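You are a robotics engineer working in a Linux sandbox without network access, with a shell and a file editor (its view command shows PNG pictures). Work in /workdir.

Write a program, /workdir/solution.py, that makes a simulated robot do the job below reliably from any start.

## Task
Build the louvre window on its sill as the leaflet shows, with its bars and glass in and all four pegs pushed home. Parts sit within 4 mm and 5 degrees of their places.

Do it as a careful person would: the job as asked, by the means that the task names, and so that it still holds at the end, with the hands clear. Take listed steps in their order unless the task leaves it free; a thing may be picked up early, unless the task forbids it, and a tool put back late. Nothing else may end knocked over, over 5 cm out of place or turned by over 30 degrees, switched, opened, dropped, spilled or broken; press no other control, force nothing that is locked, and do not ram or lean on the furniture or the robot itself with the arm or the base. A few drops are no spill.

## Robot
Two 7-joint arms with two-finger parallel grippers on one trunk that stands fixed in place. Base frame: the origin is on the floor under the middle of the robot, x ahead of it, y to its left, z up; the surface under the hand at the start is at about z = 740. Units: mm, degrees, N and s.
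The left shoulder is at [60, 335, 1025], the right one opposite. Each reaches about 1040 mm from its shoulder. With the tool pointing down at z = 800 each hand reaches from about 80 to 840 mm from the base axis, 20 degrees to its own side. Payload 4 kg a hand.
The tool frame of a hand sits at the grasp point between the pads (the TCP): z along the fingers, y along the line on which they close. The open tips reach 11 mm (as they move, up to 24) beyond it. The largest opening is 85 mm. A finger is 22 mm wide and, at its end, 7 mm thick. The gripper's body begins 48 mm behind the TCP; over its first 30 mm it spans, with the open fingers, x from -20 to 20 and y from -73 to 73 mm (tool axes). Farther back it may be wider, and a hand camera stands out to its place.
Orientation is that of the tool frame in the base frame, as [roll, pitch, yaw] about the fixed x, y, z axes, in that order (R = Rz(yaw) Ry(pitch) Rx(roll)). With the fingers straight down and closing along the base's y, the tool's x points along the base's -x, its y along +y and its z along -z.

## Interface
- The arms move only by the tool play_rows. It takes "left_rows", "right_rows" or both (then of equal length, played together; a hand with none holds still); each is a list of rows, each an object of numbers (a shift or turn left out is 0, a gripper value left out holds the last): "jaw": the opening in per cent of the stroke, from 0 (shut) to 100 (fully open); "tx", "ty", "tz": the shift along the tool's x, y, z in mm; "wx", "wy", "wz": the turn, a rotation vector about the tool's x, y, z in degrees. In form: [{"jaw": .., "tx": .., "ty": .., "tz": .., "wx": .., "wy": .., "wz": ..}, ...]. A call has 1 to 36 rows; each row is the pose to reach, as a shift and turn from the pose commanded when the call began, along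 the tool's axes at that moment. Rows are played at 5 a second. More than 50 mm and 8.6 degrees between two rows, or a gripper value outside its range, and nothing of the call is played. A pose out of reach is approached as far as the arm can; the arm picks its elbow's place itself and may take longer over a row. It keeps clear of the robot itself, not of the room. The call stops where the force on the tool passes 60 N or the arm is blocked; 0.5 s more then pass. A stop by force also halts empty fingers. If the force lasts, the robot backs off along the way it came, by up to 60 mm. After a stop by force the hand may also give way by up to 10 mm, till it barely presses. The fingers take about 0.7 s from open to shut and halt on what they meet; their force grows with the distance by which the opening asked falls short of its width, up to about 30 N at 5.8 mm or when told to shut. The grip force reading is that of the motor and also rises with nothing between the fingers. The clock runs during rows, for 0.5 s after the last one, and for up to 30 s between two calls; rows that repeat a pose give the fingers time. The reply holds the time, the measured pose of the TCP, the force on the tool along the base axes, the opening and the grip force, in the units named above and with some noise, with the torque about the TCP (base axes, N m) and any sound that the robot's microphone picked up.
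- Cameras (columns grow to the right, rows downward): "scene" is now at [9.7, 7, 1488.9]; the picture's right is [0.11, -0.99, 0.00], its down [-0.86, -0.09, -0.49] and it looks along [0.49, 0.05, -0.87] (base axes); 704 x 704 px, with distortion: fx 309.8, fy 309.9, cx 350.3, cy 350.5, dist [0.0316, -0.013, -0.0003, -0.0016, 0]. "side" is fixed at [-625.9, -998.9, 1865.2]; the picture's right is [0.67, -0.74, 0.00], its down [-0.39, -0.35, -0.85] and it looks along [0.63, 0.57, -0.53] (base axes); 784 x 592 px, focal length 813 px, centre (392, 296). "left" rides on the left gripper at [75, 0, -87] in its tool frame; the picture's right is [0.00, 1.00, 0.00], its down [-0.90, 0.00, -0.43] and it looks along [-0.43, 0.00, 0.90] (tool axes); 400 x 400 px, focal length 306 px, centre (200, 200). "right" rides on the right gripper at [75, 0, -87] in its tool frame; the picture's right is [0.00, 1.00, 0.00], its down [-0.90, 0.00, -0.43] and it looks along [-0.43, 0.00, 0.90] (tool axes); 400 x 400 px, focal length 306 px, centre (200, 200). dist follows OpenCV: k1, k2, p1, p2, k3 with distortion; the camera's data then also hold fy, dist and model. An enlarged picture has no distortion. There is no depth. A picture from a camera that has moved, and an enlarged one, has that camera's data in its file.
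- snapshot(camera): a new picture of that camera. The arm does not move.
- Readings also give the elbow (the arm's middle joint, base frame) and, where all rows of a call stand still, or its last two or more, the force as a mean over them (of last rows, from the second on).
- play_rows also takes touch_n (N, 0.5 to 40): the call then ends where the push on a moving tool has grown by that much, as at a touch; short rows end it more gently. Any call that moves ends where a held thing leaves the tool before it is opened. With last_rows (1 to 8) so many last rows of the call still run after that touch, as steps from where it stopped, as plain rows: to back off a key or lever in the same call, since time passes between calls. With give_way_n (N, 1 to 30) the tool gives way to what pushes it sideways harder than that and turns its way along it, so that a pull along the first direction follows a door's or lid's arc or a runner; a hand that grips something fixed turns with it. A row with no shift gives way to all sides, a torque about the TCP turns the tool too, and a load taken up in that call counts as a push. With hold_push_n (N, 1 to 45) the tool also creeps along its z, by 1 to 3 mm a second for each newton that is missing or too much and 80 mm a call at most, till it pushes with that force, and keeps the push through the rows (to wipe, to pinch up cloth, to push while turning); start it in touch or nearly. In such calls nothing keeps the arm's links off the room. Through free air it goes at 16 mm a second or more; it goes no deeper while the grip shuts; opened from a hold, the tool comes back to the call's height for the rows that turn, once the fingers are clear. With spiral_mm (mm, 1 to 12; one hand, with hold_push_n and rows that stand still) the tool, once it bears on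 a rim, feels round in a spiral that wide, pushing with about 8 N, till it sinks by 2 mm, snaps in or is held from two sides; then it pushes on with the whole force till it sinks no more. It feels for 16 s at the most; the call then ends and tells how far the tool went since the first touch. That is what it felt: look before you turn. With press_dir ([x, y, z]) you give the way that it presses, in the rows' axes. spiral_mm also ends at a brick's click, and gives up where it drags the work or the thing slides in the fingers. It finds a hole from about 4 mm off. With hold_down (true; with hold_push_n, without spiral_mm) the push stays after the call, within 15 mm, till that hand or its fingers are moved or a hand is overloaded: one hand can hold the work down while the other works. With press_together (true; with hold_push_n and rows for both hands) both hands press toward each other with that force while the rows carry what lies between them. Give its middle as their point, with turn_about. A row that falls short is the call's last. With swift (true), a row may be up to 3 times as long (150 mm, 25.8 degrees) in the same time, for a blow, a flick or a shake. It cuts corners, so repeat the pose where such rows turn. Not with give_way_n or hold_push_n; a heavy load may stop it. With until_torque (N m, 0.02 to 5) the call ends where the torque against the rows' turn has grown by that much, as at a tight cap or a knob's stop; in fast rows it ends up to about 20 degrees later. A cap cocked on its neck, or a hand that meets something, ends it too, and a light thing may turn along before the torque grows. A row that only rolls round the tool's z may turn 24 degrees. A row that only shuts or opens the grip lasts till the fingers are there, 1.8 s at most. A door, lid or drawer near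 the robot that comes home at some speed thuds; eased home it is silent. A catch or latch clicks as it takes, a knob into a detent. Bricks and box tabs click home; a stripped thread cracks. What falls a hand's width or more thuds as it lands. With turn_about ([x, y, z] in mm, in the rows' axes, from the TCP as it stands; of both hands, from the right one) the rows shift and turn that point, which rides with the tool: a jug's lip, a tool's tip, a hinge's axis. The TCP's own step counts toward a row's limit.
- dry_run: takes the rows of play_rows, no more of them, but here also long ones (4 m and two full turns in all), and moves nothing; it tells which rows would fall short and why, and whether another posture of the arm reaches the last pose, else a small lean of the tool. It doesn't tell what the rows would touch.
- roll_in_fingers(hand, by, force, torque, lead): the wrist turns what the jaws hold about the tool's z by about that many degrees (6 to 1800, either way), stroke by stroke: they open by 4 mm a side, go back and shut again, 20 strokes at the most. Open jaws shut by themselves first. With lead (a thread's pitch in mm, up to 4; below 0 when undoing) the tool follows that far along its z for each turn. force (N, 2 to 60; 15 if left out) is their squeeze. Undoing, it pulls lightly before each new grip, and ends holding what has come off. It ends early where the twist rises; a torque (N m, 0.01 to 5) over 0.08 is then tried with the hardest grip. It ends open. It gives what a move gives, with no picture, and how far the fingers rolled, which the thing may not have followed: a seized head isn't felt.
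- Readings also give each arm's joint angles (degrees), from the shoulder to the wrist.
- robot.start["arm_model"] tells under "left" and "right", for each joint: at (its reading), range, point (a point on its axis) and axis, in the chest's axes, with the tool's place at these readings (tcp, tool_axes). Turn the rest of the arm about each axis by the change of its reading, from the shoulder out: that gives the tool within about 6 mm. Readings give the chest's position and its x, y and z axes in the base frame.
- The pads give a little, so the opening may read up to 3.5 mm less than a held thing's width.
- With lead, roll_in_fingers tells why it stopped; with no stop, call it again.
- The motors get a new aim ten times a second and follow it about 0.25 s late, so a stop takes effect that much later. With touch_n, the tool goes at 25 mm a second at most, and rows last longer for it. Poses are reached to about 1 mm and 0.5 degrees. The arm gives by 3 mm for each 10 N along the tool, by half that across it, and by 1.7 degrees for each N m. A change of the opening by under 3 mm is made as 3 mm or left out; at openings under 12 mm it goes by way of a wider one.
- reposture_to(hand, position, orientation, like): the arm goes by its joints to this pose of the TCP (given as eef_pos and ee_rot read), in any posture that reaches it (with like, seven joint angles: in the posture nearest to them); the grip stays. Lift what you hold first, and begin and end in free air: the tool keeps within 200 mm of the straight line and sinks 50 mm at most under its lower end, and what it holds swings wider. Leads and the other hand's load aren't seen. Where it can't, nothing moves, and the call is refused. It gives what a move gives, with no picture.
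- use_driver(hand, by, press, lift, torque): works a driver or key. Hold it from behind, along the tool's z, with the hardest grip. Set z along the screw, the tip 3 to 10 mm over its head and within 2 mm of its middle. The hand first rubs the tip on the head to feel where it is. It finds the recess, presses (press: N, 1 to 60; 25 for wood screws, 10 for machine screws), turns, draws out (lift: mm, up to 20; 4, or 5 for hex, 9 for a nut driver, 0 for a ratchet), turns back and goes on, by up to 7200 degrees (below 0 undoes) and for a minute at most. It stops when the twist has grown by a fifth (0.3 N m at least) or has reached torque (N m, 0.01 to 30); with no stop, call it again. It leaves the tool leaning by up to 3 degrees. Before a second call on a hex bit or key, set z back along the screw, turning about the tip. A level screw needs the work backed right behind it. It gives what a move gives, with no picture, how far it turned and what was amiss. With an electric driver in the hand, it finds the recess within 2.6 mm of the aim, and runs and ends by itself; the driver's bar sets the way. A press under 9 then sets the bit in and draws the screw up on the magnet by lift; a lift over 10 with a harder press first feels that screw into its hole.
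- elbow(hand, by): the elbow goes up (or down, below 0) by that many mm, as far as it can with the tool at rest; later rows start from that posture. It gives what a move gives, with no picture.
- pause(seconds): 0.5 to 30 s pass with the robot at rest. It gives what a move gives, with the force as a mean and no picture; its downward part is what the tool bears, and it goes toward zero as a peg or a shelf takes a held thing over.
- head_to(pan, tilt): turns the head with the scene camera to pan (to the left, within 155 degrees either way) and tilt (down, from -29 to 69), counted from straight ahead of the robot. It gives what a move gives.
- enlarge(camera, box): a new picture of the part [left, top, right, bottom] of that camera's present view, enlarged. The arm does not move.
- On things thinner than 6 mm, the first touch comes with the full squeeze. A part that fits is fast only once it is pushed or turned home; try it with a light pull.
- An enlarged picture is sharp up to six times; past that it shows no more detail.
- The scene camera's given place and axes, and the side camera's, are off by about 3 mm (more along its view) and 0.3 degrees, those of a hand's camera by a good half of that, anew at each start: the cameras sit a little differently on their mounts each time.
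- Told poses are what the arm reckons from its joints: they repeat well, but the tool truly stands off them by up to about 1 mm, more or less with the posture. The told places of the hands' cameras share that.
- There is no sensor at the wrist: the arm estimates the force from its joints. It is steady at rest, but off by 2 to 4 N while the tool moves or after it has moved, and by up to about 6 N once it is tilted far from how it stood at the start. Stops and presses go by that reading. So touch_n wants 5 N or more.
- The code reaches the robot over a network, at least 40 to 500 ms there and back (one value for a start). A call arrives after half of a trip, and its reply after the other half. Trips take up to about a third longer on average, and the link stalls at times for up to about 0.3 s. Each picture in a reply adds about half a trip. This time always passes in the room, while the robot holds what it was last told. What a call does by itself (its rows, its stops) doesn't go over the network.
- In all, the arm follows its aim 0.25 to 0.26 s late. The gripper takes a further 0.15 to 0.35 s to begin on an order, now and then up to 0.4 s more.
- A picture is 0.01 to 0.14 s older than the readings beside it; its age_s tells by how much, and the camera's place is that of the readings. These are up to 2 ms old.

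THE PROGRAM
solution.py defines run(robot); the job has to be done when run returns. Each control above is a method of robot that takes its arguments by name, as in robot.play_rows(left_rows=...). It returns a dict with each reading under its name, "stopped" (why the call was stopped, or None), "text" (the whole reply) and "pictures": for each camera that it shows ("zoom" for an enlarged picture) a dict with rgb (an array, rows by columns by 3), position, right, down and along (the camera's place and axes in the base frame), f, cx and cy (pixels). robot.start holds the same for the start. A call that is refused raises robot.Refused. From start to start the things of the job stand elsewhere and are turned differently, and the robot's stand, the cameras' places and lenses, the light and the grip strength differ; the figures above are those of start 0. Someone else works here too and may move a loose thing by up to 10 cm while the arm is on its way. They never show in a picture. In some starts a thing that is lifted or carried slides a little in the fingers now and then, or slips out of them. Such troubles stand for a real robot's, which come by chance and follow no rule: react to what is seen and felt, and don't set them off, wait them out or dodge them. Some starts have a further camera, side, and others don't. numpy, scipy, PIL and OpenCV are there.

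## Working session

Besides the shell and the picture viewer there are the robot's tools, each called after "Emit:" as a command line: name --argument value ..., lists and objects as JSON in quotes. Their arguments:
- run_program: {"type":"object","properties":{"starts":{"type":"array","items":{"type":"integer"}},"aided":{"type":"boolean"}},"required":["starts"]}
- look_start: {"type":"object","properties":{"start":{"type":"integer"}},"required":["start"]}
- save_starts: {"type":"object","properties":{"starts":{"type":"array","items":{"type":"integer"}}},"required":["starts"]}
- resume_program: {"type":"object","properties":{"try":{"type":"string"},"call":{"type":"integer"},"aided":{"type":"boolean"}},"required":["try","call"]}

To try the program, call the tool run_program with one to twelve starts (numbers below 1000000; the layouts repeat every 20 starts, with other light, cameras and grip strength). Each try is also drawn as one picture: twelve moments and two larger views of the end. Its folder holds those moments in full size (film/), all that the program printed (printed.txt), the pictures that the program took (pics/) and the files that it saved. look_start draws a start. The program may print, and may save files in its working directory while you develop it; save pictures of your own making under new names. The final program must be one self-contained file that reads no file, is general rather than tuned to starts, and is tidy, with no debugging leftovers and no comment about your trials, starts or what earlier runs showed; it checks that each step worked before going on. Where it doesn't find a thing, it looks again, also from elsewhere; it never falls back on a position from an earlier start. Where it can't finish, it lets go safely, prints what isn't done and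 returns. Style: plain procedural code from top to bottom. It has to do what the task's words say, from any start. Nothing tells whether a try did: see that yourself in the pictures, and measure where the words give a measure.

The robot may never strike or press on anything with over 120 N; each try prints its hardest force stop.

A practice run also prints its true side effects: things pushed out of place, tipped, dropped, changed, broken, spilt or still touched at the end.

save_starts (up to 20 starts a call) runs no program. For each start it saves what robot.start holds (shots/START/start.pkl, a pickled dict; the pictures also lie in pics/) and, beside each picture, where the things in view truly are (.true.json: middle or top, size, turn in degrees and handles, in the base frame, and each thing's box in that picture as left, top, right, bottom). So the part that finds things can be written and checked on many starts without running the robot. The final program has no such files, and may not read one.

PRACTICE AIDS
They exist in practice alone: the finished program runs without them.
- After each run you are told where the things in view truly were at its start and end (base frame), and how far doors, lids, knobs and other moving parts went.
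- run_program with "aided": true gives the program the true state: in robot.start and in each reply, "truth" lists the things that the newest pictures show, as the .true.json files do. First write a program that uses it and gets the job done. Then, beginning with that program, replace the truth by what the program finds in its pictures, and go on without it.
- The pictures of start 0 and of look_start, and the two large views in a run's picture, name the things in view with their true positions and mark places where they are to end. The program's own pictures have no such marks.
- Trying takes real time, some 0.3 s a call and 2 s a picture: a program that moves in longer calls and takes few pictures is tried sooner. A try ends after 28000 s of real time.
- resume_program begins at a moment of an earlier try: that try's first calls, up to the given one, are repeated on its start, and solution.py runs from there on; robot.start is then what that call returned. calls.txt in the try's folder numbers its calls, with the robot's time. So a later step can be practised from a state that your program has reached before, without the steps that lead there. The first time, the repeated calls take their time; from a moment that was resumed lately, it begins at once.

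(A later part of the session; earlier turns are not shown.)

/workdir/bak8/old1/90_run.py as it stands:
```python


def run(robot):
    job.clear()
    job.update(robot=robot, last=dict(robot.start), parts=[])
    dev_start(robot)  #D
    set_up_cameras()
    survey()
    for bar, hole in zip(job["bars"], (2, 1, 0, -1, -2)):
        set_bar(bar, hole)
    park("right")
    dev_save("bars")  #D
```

```bash
cd /workdir; cat dev/40_find.py dev/50_handle.py
```

```text
# ---------------------------------------------------------------- finding things

def spot(views, thing, span=(8, 8, 0, 0, 0, 3)):
    """Fits a thing that stands on the table to the views. Tells whether it is there; if not, it keeps its pose."""
    before = thing["pose"]
    there = measure(views, thing, span, ON_TABLE) > 0.55
    note("spot", thing["name"], [v["id"] for v in views], pp(thing["pose"]), fmt(between(before, thing["pose"])), "%.2f" % support(views, thing))  #D
    if not there:
        draw(views, [thing])  #D
        relocate(thing, before)
    return there


def find(thing):
    """Searches the table round a thing with the head's camera and, failing that, with a free hand's."""
    span = (200, 170, 0, 0, 0, 45)
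    park()
    region = [corners(thing) + (x, y, 0) for x in (-span[0], span[0]) for y in (-span[1], span[1])]
    if spot([look("scene", np.vstack(region))], thing, span):
        spot([look("scene", corners(thing), 30)], thing)
        return
    x, y = thing["pose"][:2, 3]
    hand = "left" if y > 0 else "right"
    for ahead in () if laden(hand) else (0, -100, 100):
        travel(hand, shift(x + ahead - 100, y, 1170) @ pointing(0, 15 * SIDE[hand]))
        if spot([look(hand)], thing, span):
            return
    raise Trouble("cannot find the " + thing["name"])


def survey():
    """Finds the sill, the rail and the holders of the other parts, each on its side of the table."""
    sill = new_part("sill", beam_model(124, 370, 40, FRAME_X, (18.8, 28.8), 5.25, -15), shift(550, 30, TABLE + 40))
    rail = new_part("head rail", beam_model(58, 350, 32, 0, (19.6, 29.6), 6.4, -16), shift(450, 30, TABLE + 32))
    rack = new_part("bar rack", block_model(220, 80, 40), shift(520, -220, TABLE + 40))
    block = new_part("peg block", block_model(55, 128, 37), shift(520, -340, TABLE + 37))
    stand = new_part("jamb stand", block_model(220, 80, 40), shift(520, 300, TABLE + 40))
    crate = new_part("rack of glass", model([]), shift(550, 450, TABLE + 10))
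    job.update(sill=sill, rail=rail, rack=rack, block=block, stand=stand)
    job["bars"] = [new_part("bar", bar_model(), shift(42 * k, 0, -32), rack) for k in range(-2, 3)]
    job["jambs"] = [new_part("jamb", jamb_model(side), shift(-60 * side), stand) for side in (1, -1)]
    job["blades"] = [new_part("glass blade", blade_model(), shift(0, y) @ turn("z", 90), crate) for y in (-36, 0, 36)]
    job["pegs"] = [new_part("peg", peg_model(), shift(-27.5, y, -14), block) for y in (-48, -16, 16, 48)]
    things = [sill, rail, rack, block, stand]
    for thing in things:
        find(thing)
    calibrate(things)
    find(crate)


def calibrate(things):
    """Fits the cameras' mounts, so that all their views agree on the things on the table."""
    sill, rail = things[:2]
    for _ in range(3):
        close = []
        middle = (sill["pose"][:3, 3] + rail["pose"][:3, 3]) / 2
        for hand, side in (("right", -1), ("left", 1)):
            close.append(look(hand))
            for yaw, back, aside, lean in ((-15, 30, 80, 0), (15, 120, 0, 15), (75, 40, 30, 0)):
                move(hand, shift(middle[0] - back, middle[1] + side * aside, CLEAR) @ turn("z", side * yaw) @ pointing(lean))
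                close.append(look(hand))
            park()
        far = [look("scene", np.vstack([corners(thing) for thing in group]), 30) for group in (things[:2], things[2:4], things[4:])]
        if fit_mounts(close, far, things):
            return
        for camera in ("scene",) + HANDS:
            job[camera]["mount"] = np.eye(4)
        for thing in things:
            find(thing)
    raise Trouble("the cameras do not agree on where the things are")


def fit_to_fingers(views):
    """Shifts a hand's camera on its mount until it shows the open fingers where they are."""
    hand, found = views[0]["camera"], []
    fingers, told = {"model": fingers_model(), "pose": np.eye(4)}, job[hand]["on_tool"]
    for x, z in itertools.product((0, -2.5, 2.5), repeat=2):
        own = [{**view, "told": told, "pose": told @ job[hand]["mount"] @ shift(x, 0, z), "arms": []} for view in views]
        mount = fit(own, [(fingers, np.zeros(6))], 2.5, {hand: (3, 3, 3, 0, 0, 0)})[hand]
        found.append((support(own, fingers), mount))
        if found[-1][0] > 0.96:
            break
    job[hand]["mount"] = max(found, key=lambda result: result[0])[1]
    for view in views:
        view["pose"] = view["told"] @ job[hand]["mount"]


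def fit_mounts(close, far, things):
    """Places the things by the hands' views, and the head's camera by the things. Tells whether the views then agree."""
    free = [(thing, ON_TABLE) for thing in things]
    for thing in things:
        search(close, thing, (25, 25, 0, 0, 0, 2))
    for reach in (5.0, 3.0, 2.0):
        for views in (close[:4], close[4:]):
            fit_to_fingers(views)
        for hand, mount in fit(close, free, reach, {hand: (0, 0, 0, 0.3, 0.3, 0.3) for hand in HANDS}).items():
            job[hand]["mount"] = mount
    align(far[0], things[0], (25, 25, 0, 0, 0, 2))
    for view in far:
        view["pose"] = far[0]["pose"]
    for reach in (5.0, 2.0):
        mounts = fit(close + far, free, reach, {"scene": (3, 3, 6, 0.3, 0.3, 0.3)})
    agreement = [support(views, thing) for views in (close[:4], close[4:], far) for thing in things[:2]]
    job["scene"]["mount"] = mounts["scene"]
    for camera in ("scene",) + HANDS: note("mount", camera, pp(job[camera]["mount"]))  #D
    for thing in things: note(thing["name"], pp(thing["pose"]), fmt([support([v], thing) for v in close + far], 2))  #D
    note("agreement", fmt(agreement, 2))  #D
    return min(agreement) > 0.6


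def window_corners():
    """The corners of the room that the window and its pegs take up."""
    return apply(job["sill"]["pose"], [(x, y, z) for x, z in ((62, 0), (-122, -40), (FRAME_X, 245)) for y in (-185, 185)])


def view_window():
    """A picture of the window with the arms out of the way; the sill and a head rail on it are fitted to it."""
    sill, rail = job["sill"], job["rail"]
    for _ in range(2):
        park()
        views = [look("scene", window_corners(), 20)]
        if spot(views, sill):
            if rail["home"]:
                measure(views, rail, (4, 4, 2, 1, 1, 1), (2, 2, 0.3, 0.3, 0.3, 0.5))
            return views
        find(sill)
    raise Trouble("cannot see the sill")


def seat_of(part):
    """Where a part belongs, on the sill or the head rail as that stands now."""
    return part["beam"]["pose"] @ part["seat"]


def inspect(views, part):
    """Looks for a part in its seat, where it then counts as held by the sill. Tells whether it is home."""
    before, found = part["pose"], []
    for out, play in IN_SEAT[part["name"]]:
        part["pose"] = seat_of(part) @ shift(-out)
        found.append((measure_about(views, part, seat_of(part), play, np.array(play) / 2 + 0.3), part["pose"]))
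        if found[-1][0] > 0.95:
            break
    seen, part["pose"] = max(found, key=lambda result: result[0])
    off = between(seat_of(part), part["pose"])
    note("inspect", part["name"], views[0]["id"], fmt(off), fmt([f[0] for f in found], 2), part["name"] == "bar" or "%.2f" % coloured(views[0], part)); draw(views, [job["sill"], part])  #D
    faint = part["name"] in ("peg", "glass blade")
    if seen > (0.8 if part["name"] == "peg" else 0.6) and (not faint or coloured(views[0], part) > 0.55):
        part.update(holder=job["sill"], astray=False, home=max(abs(off[0]), abs(off[1]) - 1, off[2]) < 2.5 and not part.get("loose"))
    else:
        part.update(holder=None, astray=True, home=False, pose=before)
    return part["home"]


def find_rail():
    """Finds the head rail where it lies flat, on the table or on the stand of the jambs."""
    rail = job["rail"]
    pose, rail["astray"] = level(rail["pose"]), True
    for top in sorted((TABLE + 32, TABLE + 72), key=lambda z: abs(z - pose[2, 3])):
        rail["pose"] = raised(pose, top - pose[2, 3])
        if attempt(find, rail):
            rail["astray"] = False
            return
    raise Trouble("the head rail does not lie flat where it was left")

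# ---------------------------------------------------------------- handling parts

def held(hand):
    return contents(job[hand])[0]


def close_on(hand, part, width):
    """Shuts the fingers. Tells whether they have the part, which then counts as held."""
    note("grip", part["name"], fmt(job["last"][hand + "_force"]), job["last"][hand + "_joint angles"])  #D
    if abs(set_jaws(hand, 0) - width) > 3:
        note("WIDTH", job["last"][hand + "_width"])  #D
        return False
    part["holder"] = job[hand]
    job[hand].update(width=width, trail=[tool_pose(hand)])
    return True


def draw_out(hand, step):
    """Draws the held part out of the window by a step. If it is so fast that the window would come along, it is let go."""
    start = tool_pose(hand)
    for _ in range(3):
        if feel(hand, shift(*step) @ start, 12, stride=3.0) and norm(job["last"][hand + "_force"]) < 15:
            job[hand]["trail"] = [pose for pose in job[hand]["trail"] if norm((pose - start)[:3, 3]) > norm(step)] + [tool_pose(hand)]
            return
        move(hand, start, stride=3.0)
        wiggle(hand, step / norm(step), 2)
    move(hand, start, stride=3.0)
    let_go(hand, job[hand]["width"] + 15)
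    raise Trouble("a part is stuck in the window")


def pick(part, opening, hover, lift, about=np.eye(4)):
    """Takes a part from above and lifts it, unless its hand has it already. For a round part, the grip may be turned about it."""
    hand, grip, width = GRIPS[part["name"]]
    if part["holder"] is job[hand]:
        return
    grip = about @ grip
    base = part["holder"] or part
    for _ in range(4):
        travel(hand, backed(part["pose"] @ grip, hover), opening)
        views = [look(hand, corners(base), 25)]
        if not spot(views, base):
            find(base)
            continue
        draw(views, [base] + contents(base))  #D
        goal = part["pose"] @ grip
        move(hand, backed(goal, 50))
        if feel(hand, goal, 10, stride=5.0) and close_on(hand, part, width):
            part["pose"] = part["pose"] @ about
            if lift and base is job["sill"]:
                draw_out(hand, lift * part["pose"][:3, 2])
            elif lift:
                move(hand, backed(tool_pose(hand), lift), stride=15.0)
            job[hand]["trail"] = [tool_pose(hand)]
            return
        set_jaws(hand, opening)
        move(hand, backed(tool_pose(hand), hover))
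    part.update(holder=None, astray=True)
    raise Trouble("cannot get hold of the " + part["name"])


def tool_for(hand, goal):
    """The tool's pose that puts the held part at the goal."""
    return goal @ inverse(held(hand)["pose"]) @ tool_pose(hand)


def check_sill():
    """Makes sure that the sill and the jambs have stayed in their places, as far as the arms let them be seen."""
    sill = job["sill"]
    view = look("scene", window_corners(), 20)
    align(view, sill, (2, 2, 0, 0, 0, 0))
    note("check", view["id"], "%.2f" % support([view], sill, *job["jambs"]), len(outline(view, sill)), "%.2f" % support([view], sill))  #D
    if len(outline(view, sill)) > 80 and support([view], sill, *job["jambs"]) < 0.55:
        raise Trouble("the sill is not where it was")


def approach(hand, goal, opening=None, height=CLEAR):
    """Travels to a goal at the window, with a look at the sill before the hand comes down."""
    move(hand, *route(hand, goal, height), opening=opening)
    check_sill()
    move(hand, goal)


def sight(hand, anchors, margin):
    """Measures the held part, which may have slid, against the parts that it is to meet.

    Gives how far it is from where it was thought to be, or None if it or they are not seen.
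    """
    part, tool = held(hand), tool_pose(hand)
    before, points, found = part["pose"], corners(part), []
    views = [look(hand, points[points[:, 2] < points[:, 2].min() + 130], margin), look("scene", points, 70)]
    for view in views:
        align(view, anchors[0], (3, 3, 3, 0, 0, 0))
    fit(views, [(anchor, np.zeros(6)) for anchor in anchors], 1.5, {view["camera"]: LENS for view in views})
    for slide, span in ((0, (10, 3, 20, 1, 5, 1)), (25, (12, 3, 15, 1, 8, 1)), (0, (25, 3, 25, 2, 15, 2)), (20, (12, 4, 15, 12, 12, 2))):
        part["pose"] = backed(tool, -slide) @ inverse(tool) @ before
        found.append((measure_about(views, part, tool, span, np.array(IN_FINGERS) * (3 if found else 1)), part["pose"]))
        if found[-1][0] > 0.85:
            break
    seen, part["pose"] = max(found, key=lambda result: result[0])
    note("sight", [v["id"] for v in views], fmt(between(tool, part["pose"] @ inverse(before) @ tool)), "held", fmt([f[0] for f in found], 2), fmt([support([v], job[hand]) for v in views], 2), "anchors", fmt([support([v], a) for a in anchors for v in views], 2), [fmt(apply(v["pose"] @ inverse(v["told"] @ job[v["camera"]]["mount"]), points.mean(0)) - points.mean(0), 1) for v in views]); draw(views, [job[hand]] + anchors)  #D
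    if seen > 0.68 and support(views, anchors[0]) > 0.6:
        return norm(corners(part) - points).max()
    part["pose"] = before
    return None


def slide_in(hand, seat, way, force, short):
    """Pushes the held part along the way to its seat. Tells whether it got there, or less than short mm from it."""
    def left():
        note("in", fmt(between(seat, held(hand)["pose"]), 2), fmt(job["last"][hand + "_force"]))  #D
        return (seat - held(hand)["pose"])[:3, 3] @ way
    feel(hand, shift(*way * (left() + 4)) @ tool_pose(hand), force)
    return left() < short


def insert(hand, anchors, seat, entry, lead, force, gap, short=6.0):
    """Puts the held part into the seat, which is a pose on the first of the anchors.

    entry leads from the seat to where the part just meets the mouth, in the part's frame.
    lead is the point that goes in first. Before each go it is measured, gap mm from the mouth.
    """
    part, entry = held(hand), np.array(entry, float)
    out = entry / norm(entry)
    way = -seat[:3, :3] @ out
    for _ in range(5):
        move(hand, tool_for(hand, seat @ shift(*entry + gap * out)), stride=15.0)
        error = sight(hand, anchors, gap + 20)
        if error is None:
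            raise Trouble("the %s or its place is not to be seen where it should be" % part["name"])
        if error > 8:
            continue
        settle(hand, tool_for(hand, seat @ shift(*entry + 5 * out)), apply(inverse(tool_pose(hand)) @ part["pose"], lead))
        note("lined", fmt(apply(part["pose"], lead) - apply(seat @ shift(*entry + 5 * out), lead), 2), fmt(between(seat, part["pose"])[3:], 2), job["last"][hand + "_joint angles"])  #D
        if slide_in(hand, seat, way, force, short):
            return
        draw_out(hand, way * ((apply(seat, entry + gap * out) - part["pose"][:3, 3]) @ way))
    raise Trouble("the %s does not go in" % part["name"])


def let_go(hand, opening, back=60.0):
    """Opens the fingers and draws them back. The part is astray until it has been seen again."""
    held(hand).update(holder=None, astray=True)
    set_jaws(hand, opening)
    move(hand, backed(tool_pose(hand), back), stride=15.0)


def retrace(hand):
    """Carries the held part back along the way it came, to just over where it was taken."""
    trail = job[hand]["trail"][::-1]
    follow(hand, [step for pose, after in zip([tool_pose(hand)] + trail, trail) for step in path(pose, [after], 45.0)[:-1]] + trail[-1:])
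    job[hand]["trail"] = [tool_pose(hand)]


def put_down(hand):
    """Lowers the held part until it rests on something, and lets go."""
    feel(hand, raised(tool_pose(hand), TABLE - 8 - corners(held(hand))[:, 2].min()), 8, stride=3.0)
    let_go(hand, job[hand]["width"] + 15)
```

```bash
cd /workdir; cat dev/60_steps.py dev/80_job.py dev/90_run.py
```

```text
# ---------------------------------------------------------------- bars, jambs and glass

def bar_seat(hole):
    """A bar's place on the sill, turned so that the right hand reaches it at ease."""
    seat = shift(BAR_X, hole * BAR_PITCH, -BAR_DEPTH)
    heading = np.degrees(np.arctan2(*(apply(job["sill"]["pose"], seat[:3, 3]) - SHOULDER["right"])[1::-1]))
    return seat @ turn("z", (heading - yaw_of(job["sill"]["pose"])) / 2 - 10)


def lean_back(bar):
    """Leans a bar that the right hand has in its hole away from the robot, where it stays. Upright, it would not."""
    foot = job["sill"]["pose"] @ shift(*bar["seat"][:3, 3])
    goal = foot @ turn("y", np.degrees(BAR_SWAY / BAR_LENGTH)) @ inverse(foot) @ seat_of(bar)
    step = (goal - bar["pose"])[:2] @ BAR_TOP
    settle("right", shift(*step) @ tool_pose("right"))
    call("play_rows", right_rows=[{"jaw": 13.5 / 0.85}] * 4)


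def put_bar(bar):
    hand = "right"
    pick(bar, opening=30, hover=60, lift=72, about=turn("z", yaw_of(bar["seat"]) * (bar["holder"] is job["rack"])))
    move(hand, tool_for(hand, raised(seat_of(bar), BAR_DEPTH + 39)))
    insert(hand, [job["sill"]], seat_of(bar), (0, 0, BAR_DEPTH), (0, 0, 0), 9, gap=39)
    lean_back(bar)
    let_go(hand, 30, 45)


def put_jamb(jamb):
    hand, sill = "left", job["sill"]
    pick(jamb, opening=55, hover=60, lift=56)
    x, y, _ = apply(inverse(sill["pose"]), jamb["pose"][:3, 3])
    way = [(min(x, -125), y), (-125, jamb["seat"][1, 3]), jamb["seat"][:2, 3]]
    move(hand, *[tool_for(hand, sill["pose"] @ shift(x, y, TENON + 26)) for x, y in way], stride=14.0)
    insert(hand, [sill], seat_of(jamb), (0, 0, TENON), (0, 0, -TENON), 12, gap=26)
    let_go(hand, 55)


def put_blade(blade):
    hand = "left"
    pick(blade, opening=24, hover=170, lift=90)
    approach(hand, tool_for(hand, seat_of(blade) @ shift(z=125)), height=1110)
    insert(hand, [job["sill"], *job["jambs"]], seat_of(blade), (0, 0, CLIP_DEPTH + 8), (0, 0, 0), 8, gap=28)
    let_go(hand, 16, 70)


# ---------------------------------------------------------------- the head rail

def bar_leans():
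    """How far the top of each bar is off its hole, as seen from the head and, across that, from the right hand."""
    sill, views = job["sill"], view_window()
    for y in (-150, -60):
        travel("right", shift(*apply(sill["pose"], (-50, y, 315))) @ turn("z", 45) @ pointing(15), opening=85)
        views.append(look("right"))
    for bar in job["bars"]:
        bar["pose"] = seat_of(bar)
        measure(views, bar, (0, 0, 0, 1.8, 1.8, 0), (0.3, 0.3, 0.3, 1.2, 1.2, 0))
    draw(views, job["bars"] + [sill])  #D
    return np.array([(inverse(sill["pose"]) @ bar["pose"] - bar["seat"])[:2] @ BAR_TOP for bar in job["bars"]])


def gather_bars():
    """Makes the bars all lean alike, so that the holes of the head rail can meet them. Gives how far their tops are off."""
    hand = "right"
    for _ in range(8):
        leans = bar_leans()
        note("LEANS", *map(fmt, leans))  #D
        middle = (leans.min(0) + leans.max(0)) / 2
        if norm(leans - middle).max() < 2:
            return middle
        for bar, lean in zip(job["bars"], leans):
            if norm(lean - (BAR_SWAY + 0.5, 0)) > 1.5:
                grip = shift(*(bar["pose"] - seat_of(bar))[:3] @ BAR_TOP) @ seat_of(bar) @ shift(-5, 0, BAR_LENGTH + 4) @ pointing(22)
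                travel(hand, backed(grip, 30), 24, height=1045)
                settle(hand, grip)
                set_jaws(hand, 0)
                lean_back(bar)
                set_jaws(hand, 24)
                move(hand, backed(tool_pose(hand), 30), stride=15.0)
    raise Trouble("the bars do not stand in line")


def pick_rail():
    pick(job["rail"], opening=74, hover=150, lift=45)


def set_rail_aside():
    """Lays the head rail on the empty stand of the jambs. From the table it is carried low, round the window."""
    hand, rail, stand = "left", job["rail"], job["stand"]
    low = not rail["holder"]
    height = 870 if low else 1100
    if rail["holder"] is job[hand]:
        travel(hand, parking(hand))
    find(stand)
    pick_rail()
    if low:
        ahead, along = job["sill"]["pose"][:3, :2].T
        start = aloft(hand, tool_pose(hand), height)
        move(hand, start, shift(*along * (along @ (stand["pose"] - rail["pose"])[:3, 3]) - 20 * ahead) @ start, stride=25.0)
    travel(hand, tool_for(hand, shift(*apply(stand["pose"], (0, 0, 32 + 20))) @ turn("z", -90)), height=height)
    put_down(hand)
    find_rail()


def clear_rail():
    """Moves the head rail if it lies in the way of the sill's pegs."""
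    rail = job["rail"]
    for _ in range(3):
        if not rail["holder"]:
            find_rail()
            x, y, _ = apply(inverse(job["sill"]["pose"]), corners(rail)).T
            if x.max() < -62 - PEG_ROOM or y.mean() > 220:
                return
        set_rail_aside()
    raise Trouble("the head rail lies in the way of the pegs")


def put_rail(rail):
    hand, sill = "left", job["sill"]
    if rail["holder"]:
        set_rail_aside()
    lean = gather_bars()
    find_rail()
    pick_rail()
    seat = seat_of(rail)
    approach(hand, tool_for(hand, raised(seat, TENON + 25)), height=1100)
    insert(hand, [sill, *job["jambs"]], raised(seat, 22), (0, 0, TENON - 22), (0, 0, -32), 8, gap=25, short=0)
    # The jambs have as much play as the bars, so the rail can go to meet those while it is on the tenons.
    over_bars = seat @ shift(*0.85 * lean)
    settle(hand, tool_for(hand, raised(over_bars, 18)))
    if not slide_in(hand, over_bars, -UP, 8, short=4):
        draw_out(hand, 45 * UP)
        raise Trouble("the head rail rests on a bar")
    move(hand, shift(*(seat - over_bars)[:2, 3], 1) @ tool_pose(hand), stride=2.0)
    slide_in(hand, seat, -UP, 8, short=4)
    let_go(hand, 85, 40)


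# ---------------------------------------------------------------- pegs

def peg_grip(roll=0):
    return turn("x", roll) @ GRIPS["peg"][1]


def gap_to_rack(points):
    pose, half = solids_of(job["rack"])[0]
    return (np.abs(apply(inverse(pose), points)) - half)[:, :2].max(1).min()


def next_peg():
    """An end peg of the block, with the roll of the grip, away from the other pegs, that the arm needs for it."""
    pegs = contents(job["block"])
    if not pegs: return job["pegs"][0]  #D
    find(job["rack"])
    find(job["block"])

    def cost(choice):
        peg, roll = choice
        fingers = apply(peg["pose"] @ peg_grip(roll), [(x, y, z) for x in (-11, 11) for y in (-21, 21) for z in (-5, 24)])
        drawn = peg["pose"] @ shift(-PEG_SHAFT - 6) @ peg_grip(roll)
        return strain("right", drawn) + 20 * max(-gap_to_rack(fingers), 0)
    peg, roll = min([(pegs[0 if roll >= 0 else -1], roll) for roll in ROLLS], key=cost)
    peg.update(roll=roll, slack=True)
    return peg


def room_for_pegs(pegs):
    """The least shift of the peg block that lets the fingers draw each peg out past the bar rack."""
    sweep = [(x, y, 0) for x in range(-88, 1, 4) for y in (-21, 0, 21)]
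    points = np.vstack([corners(job["block"])] + [apply(peg["pose"], sweep) for peg in pegs])
    steps = sorted(((x, y, 0) for x in range(-44, 45, 2) for y in range(-44, 1, 2)), key=np.linalg.norm)
    return next((step for step in steps if gap_to_rack(points + step) > 1), (0, 0, 0))


def fetch_peg(peg):
    """Draws a peg out of the block, or out of a hole in which it lies slack."""
    hand, holder = "right", peg["holder"]
    pick(peg, opening=22, hover=100, lift=0, about=turn("x", peg["roll"]))
    aside = shift(*room_for_pegs([peg] + contents(holder))) if holder is job["block"] else np.eye(4)
    note("aside", fmt(aside[:3, 3]), "roll", peg["roll"])  #D
    relocate(holder, aside @ holder["pose"])
    move(hand, aside @ tool_pose(hand), tool_for(hand, aside @ peg["pose"] @ shift(-PEG_SHAFT - 6)), stride=6.0)
    job[hand]["trail"] = [tool_pose(hand)]


def rolled(hand, axis, tool, liked=0):
    """The turn about a peg's axis that lets the arm reach a tool pose, which is given in the peg's frame."""
    return turn("x", min(ROLLS, key=lambda roll: strain(hand, axis @ turn("x", roll) @ tool) + abs(roll - liked) / 100))


def back_beam(peg):
    """Sets the shut left fingers against the back of the beam, in line with the peg."""
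    seat = seat_of(peg)
    tool = shift(11.5 - 2 * peg["seat"][0, 3], 0, -3) @ pointing(0, 90) @ shift(z=-24)
    goal = seat @ rolled("left", seat, tool, -19 if peg["seat"][1, 3] > 0 else 0) @ tool
    behind = shift(*7 * seat[:3, 0]) @ goal
    approach("left", raised(behind, 30), opening=0)
    descend("left", behind)
    feel("left", goal, 6, stride=1.0)
    note("backed", fmt(apply(inverse(seat) @ tool_pose("left"), (0, 0, 24)) + (2 * peg["seat"][0, 3], 0, 0)), fmt(job["last"]["left_force"]), job["last"]["left_joint angles"], job["last"]["left_elbow"])  #D


def hands_off(peg):
    """Takes both hands away along the peg's axis, the right one upward as well."""
    way = seat_of(peg)[:3, 0]
    move("left", shift(*8 * way) @ tool_pose("left"), stride=5.0)
    move("right", shift(*-12 * way) @ tool_pose("right"), shift(*40 * UP - 40 * way) @ tool_pose("right"), stride=10.0)


def regrip_peg(peg, roll):
    """Leaves a peg in its hole and takes it again, with the hand rolled about it."""
    hand = "right"
    peg["holder"] = job["sill"]
    set_jaws(hand, 22)
    peg["pose"] = peg["pose"] @ turn("x", roll)
    settle(hand, peg["pose"] @ peg_grip())
    if not close_on(hand, peg, GRIPS["peg"][2]):
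        set_jaws(hand, 24)
        raise Trouble("cannot get hold of the peg again")


def wedge_peg(peg, start):
    """Presses the held peg a little way into its hole. One that goes in slack would not stay, so it is turned until it bites."""
    hand, way = "right", start[:3, 0]
    for roll in (0,) + 8 * (28, 14, 0):
        if roll == 28:
            regrip_peg(peg, roll)
        if feel(hand, shift(*-way * (32 + between(start, peg["pose"])[0])) @ tool_pose(hand), 9, stride=4.0):
            insert(hand, [peg["beam"]], start @ turn("x", roll), (-12, 0, 0), (PEG_SHAFT, 0, 0), 8, gap=20, short=7.5)
        if np.isfinite(press(way, min(4 - between(start, peg["pose"])[0], 0), 18)):
            return


def start_peg(peg):
    """Brings a peg to its hole, and wedges it there as far as the grip bears."""
    hand = "right"
    if peg["holder"] is not job[hand]:
        fetch_peg(peg)
    peg.update(slack=True, loose=True, roll=10)
    seat = seat_of(peg)
    start = seat @ rolled(hand, seat @ shift(-PEG_SHAFT - 20), peg_grip()) @ shift(12 - PEG_SHAFT)
    goal = tool_for(hand, start @ shift(-32))
    beside = tool_for(hand, seat @ shift(-70, -230 - peg["seat"][1, 3], 50))
    travel(hand, beside, height=max(tool_pose(hand)[2, 3], beside[2, 3]))
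    check_sill()
    move(hand, raised(goal, 50 if peg["beam"] is job["sill"] else 0), goal)
    back_beam(peg)
    wedge_peg(peg, start)
    peg.update(holder=None, astray=True, slack=False)
    set_jaws(hand, 24)


def push_peg(peg):
    """Pushes a peg home with the edge of the shut right fingertips, held so that the wrist bears little of it."""
    hand, seat = "right", seat_of(peg)
    proud = -between(seat, peg["pose"])[0]
    lean, low = (20, 4) if peg["beam"] is job["sill"] else (55, 1)
    tool = shift(-proud - PEG_HEAD - 14, 0, -low) @ pointing(lean) @ shift(11, 0, -24)
    ready = seat @ rolled(hand, seat, tool, 19 if peg["seat"][1, 3] > 0 else 0) @ tool
    approach(hand, raised(ready, 35), opening=0)
    back_beam(peg)
    descend(hand, ready)
    settle(hand, shift(*8 * seat[:3, 0]) @ ready)
    peg["loose"] = not -3 < press(seat[:3, 0], proud + 6, 44) < 7


def put_peg(peg):
    if peg["beam"] is job["sill"]:
        clear_rail()
    if peg["holder"] is job["sill"] and not peg["slack"]:
        push_peg(peg)
    else:
        start_peg(peg)
    hands_off(peg)


# ---------------------------------------------------------------- the job

def attempt(step, *arguments):
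    """Does a step. Tells whether it went without trouble."""
    try:
        step(*arguments)
    except (Trouble, job["robot"].Refused) as trouble:
        note("TROUBLE", trouble); dev_trouble()  #D
        print("Trouble: %s." % trouble)
        return False
    return True


def withdraw():
    """Takes the hands away from the window after a trouble."""
    park()
    for hand in filter(laden, HANDS):
        retrace(hand)


def review(part):
    """Looks at the window, and for the part in its seat if it has been let go. One that does not seem home gets a second look."""
    views = view_window()
    if (part["holder"] is job["sill"] or (part["astray"] and not part["holder"])) and not inspect(views, part):
        missed = part["astray"] and part["name"] == "peg"
        inspect(look_round(seat_of(part)[:3, 3], 70) if missed else view_window(), part)


def install(part, beam, seat, put):
    """Works at a part until a picture shows it home in its seat on the beam."""
    if any(p["home"] and p["name"] == part["name"] and p["beam"] is beam and norm(p["seat"][:3, 3] - seat[:3, 3]) < 1 for p in job["parts"]): return  #D
    part.update(beam=beam, seat=seat)
    for _ in range(14):
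        dev_save("%s%d_%d" % (part["name"], sum(p["home"] and p["name"] == part["name"] for p in job["parts"]) + 1, _))  #D
        stray = next((other for other in (job["rail"], part) if other["astray"]), None)
        if not (attempt(recover, stray) if stray else attempt(put, part)):
            attempt(withdraw)
        if not attempt(review, part):
            review(part)
        if part["home"]:
            return
    raise Trouble("the %s does not go home" % part["name"])


def build():
    """The leaflet's steps, in their order."""
    sill, rail = job["sill"], job["rail"]
    for bar, hole in zip(job["bars"], (2, 1, 0, -1, -2)):
        install(bar, sill, bar_seat(hole), put_bar)
    for jamb, y in zip(job["jambs"], (JAMB_Y, -JAMB_Y)):
        install(jamb, sill, shift(FRAME_X, y), put_jamb)
    for y in (JAMB_Y, -JAMB_Y):
        install(next_peg(), sill, shift(-62, y, -15), put_peg)
    for index, blade in enumerate(job["blades"]):
        install(blade, sill, shift(FRAME_X) @ clip_frame(index), put_blade)
    install(rail, sill, shift(FRAME_X, 0, JAMB_HEIGHT + 32), put_rail)
    for y in (JAMB_Y, -JAMB_Y):
        install(next_peg(), rail, shift(-29, y, -16), put_peg)
    for peg in job["pegs"]:
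        review(peg)
        if not peg["home"]:
            install(peg, peg["beam"], peg["seat"], put_peg)


def stand_down():
    """Puts down what the hands hold, where it came from if the way there is free, and parks them."""
    for hand, step in itertools.product(HANDS, (retrace, put_down)):
        if contents(job[hand]):
            attempt(step, hand)
    attempt(park)


def run(robot):
    job.clear()
    job.update(robot=robot, last=dict(robot.start), parts=[], random=np.random.default_rng(0))
    dev_start(robot)  #D
    try:
        if not dev_resume():  #D
            set_up_cameras(); survey()  #D
        #F set_up_cameras()
        #F survey()
        build()
    except (Trouble, Lost, robot.Refused) as trouble:
        note("GAVE UP", trouble); dev_trouble()  #D
        print("Stopping, as %s." % trouble)
        stand_down()
    missing = [part["name"] for part in job["parts"] if part["name"] in IN_SEAT and not part["home"]]
    print("Not in place: %s." % ", ".join(missing) if missing else "The window is built.")
```

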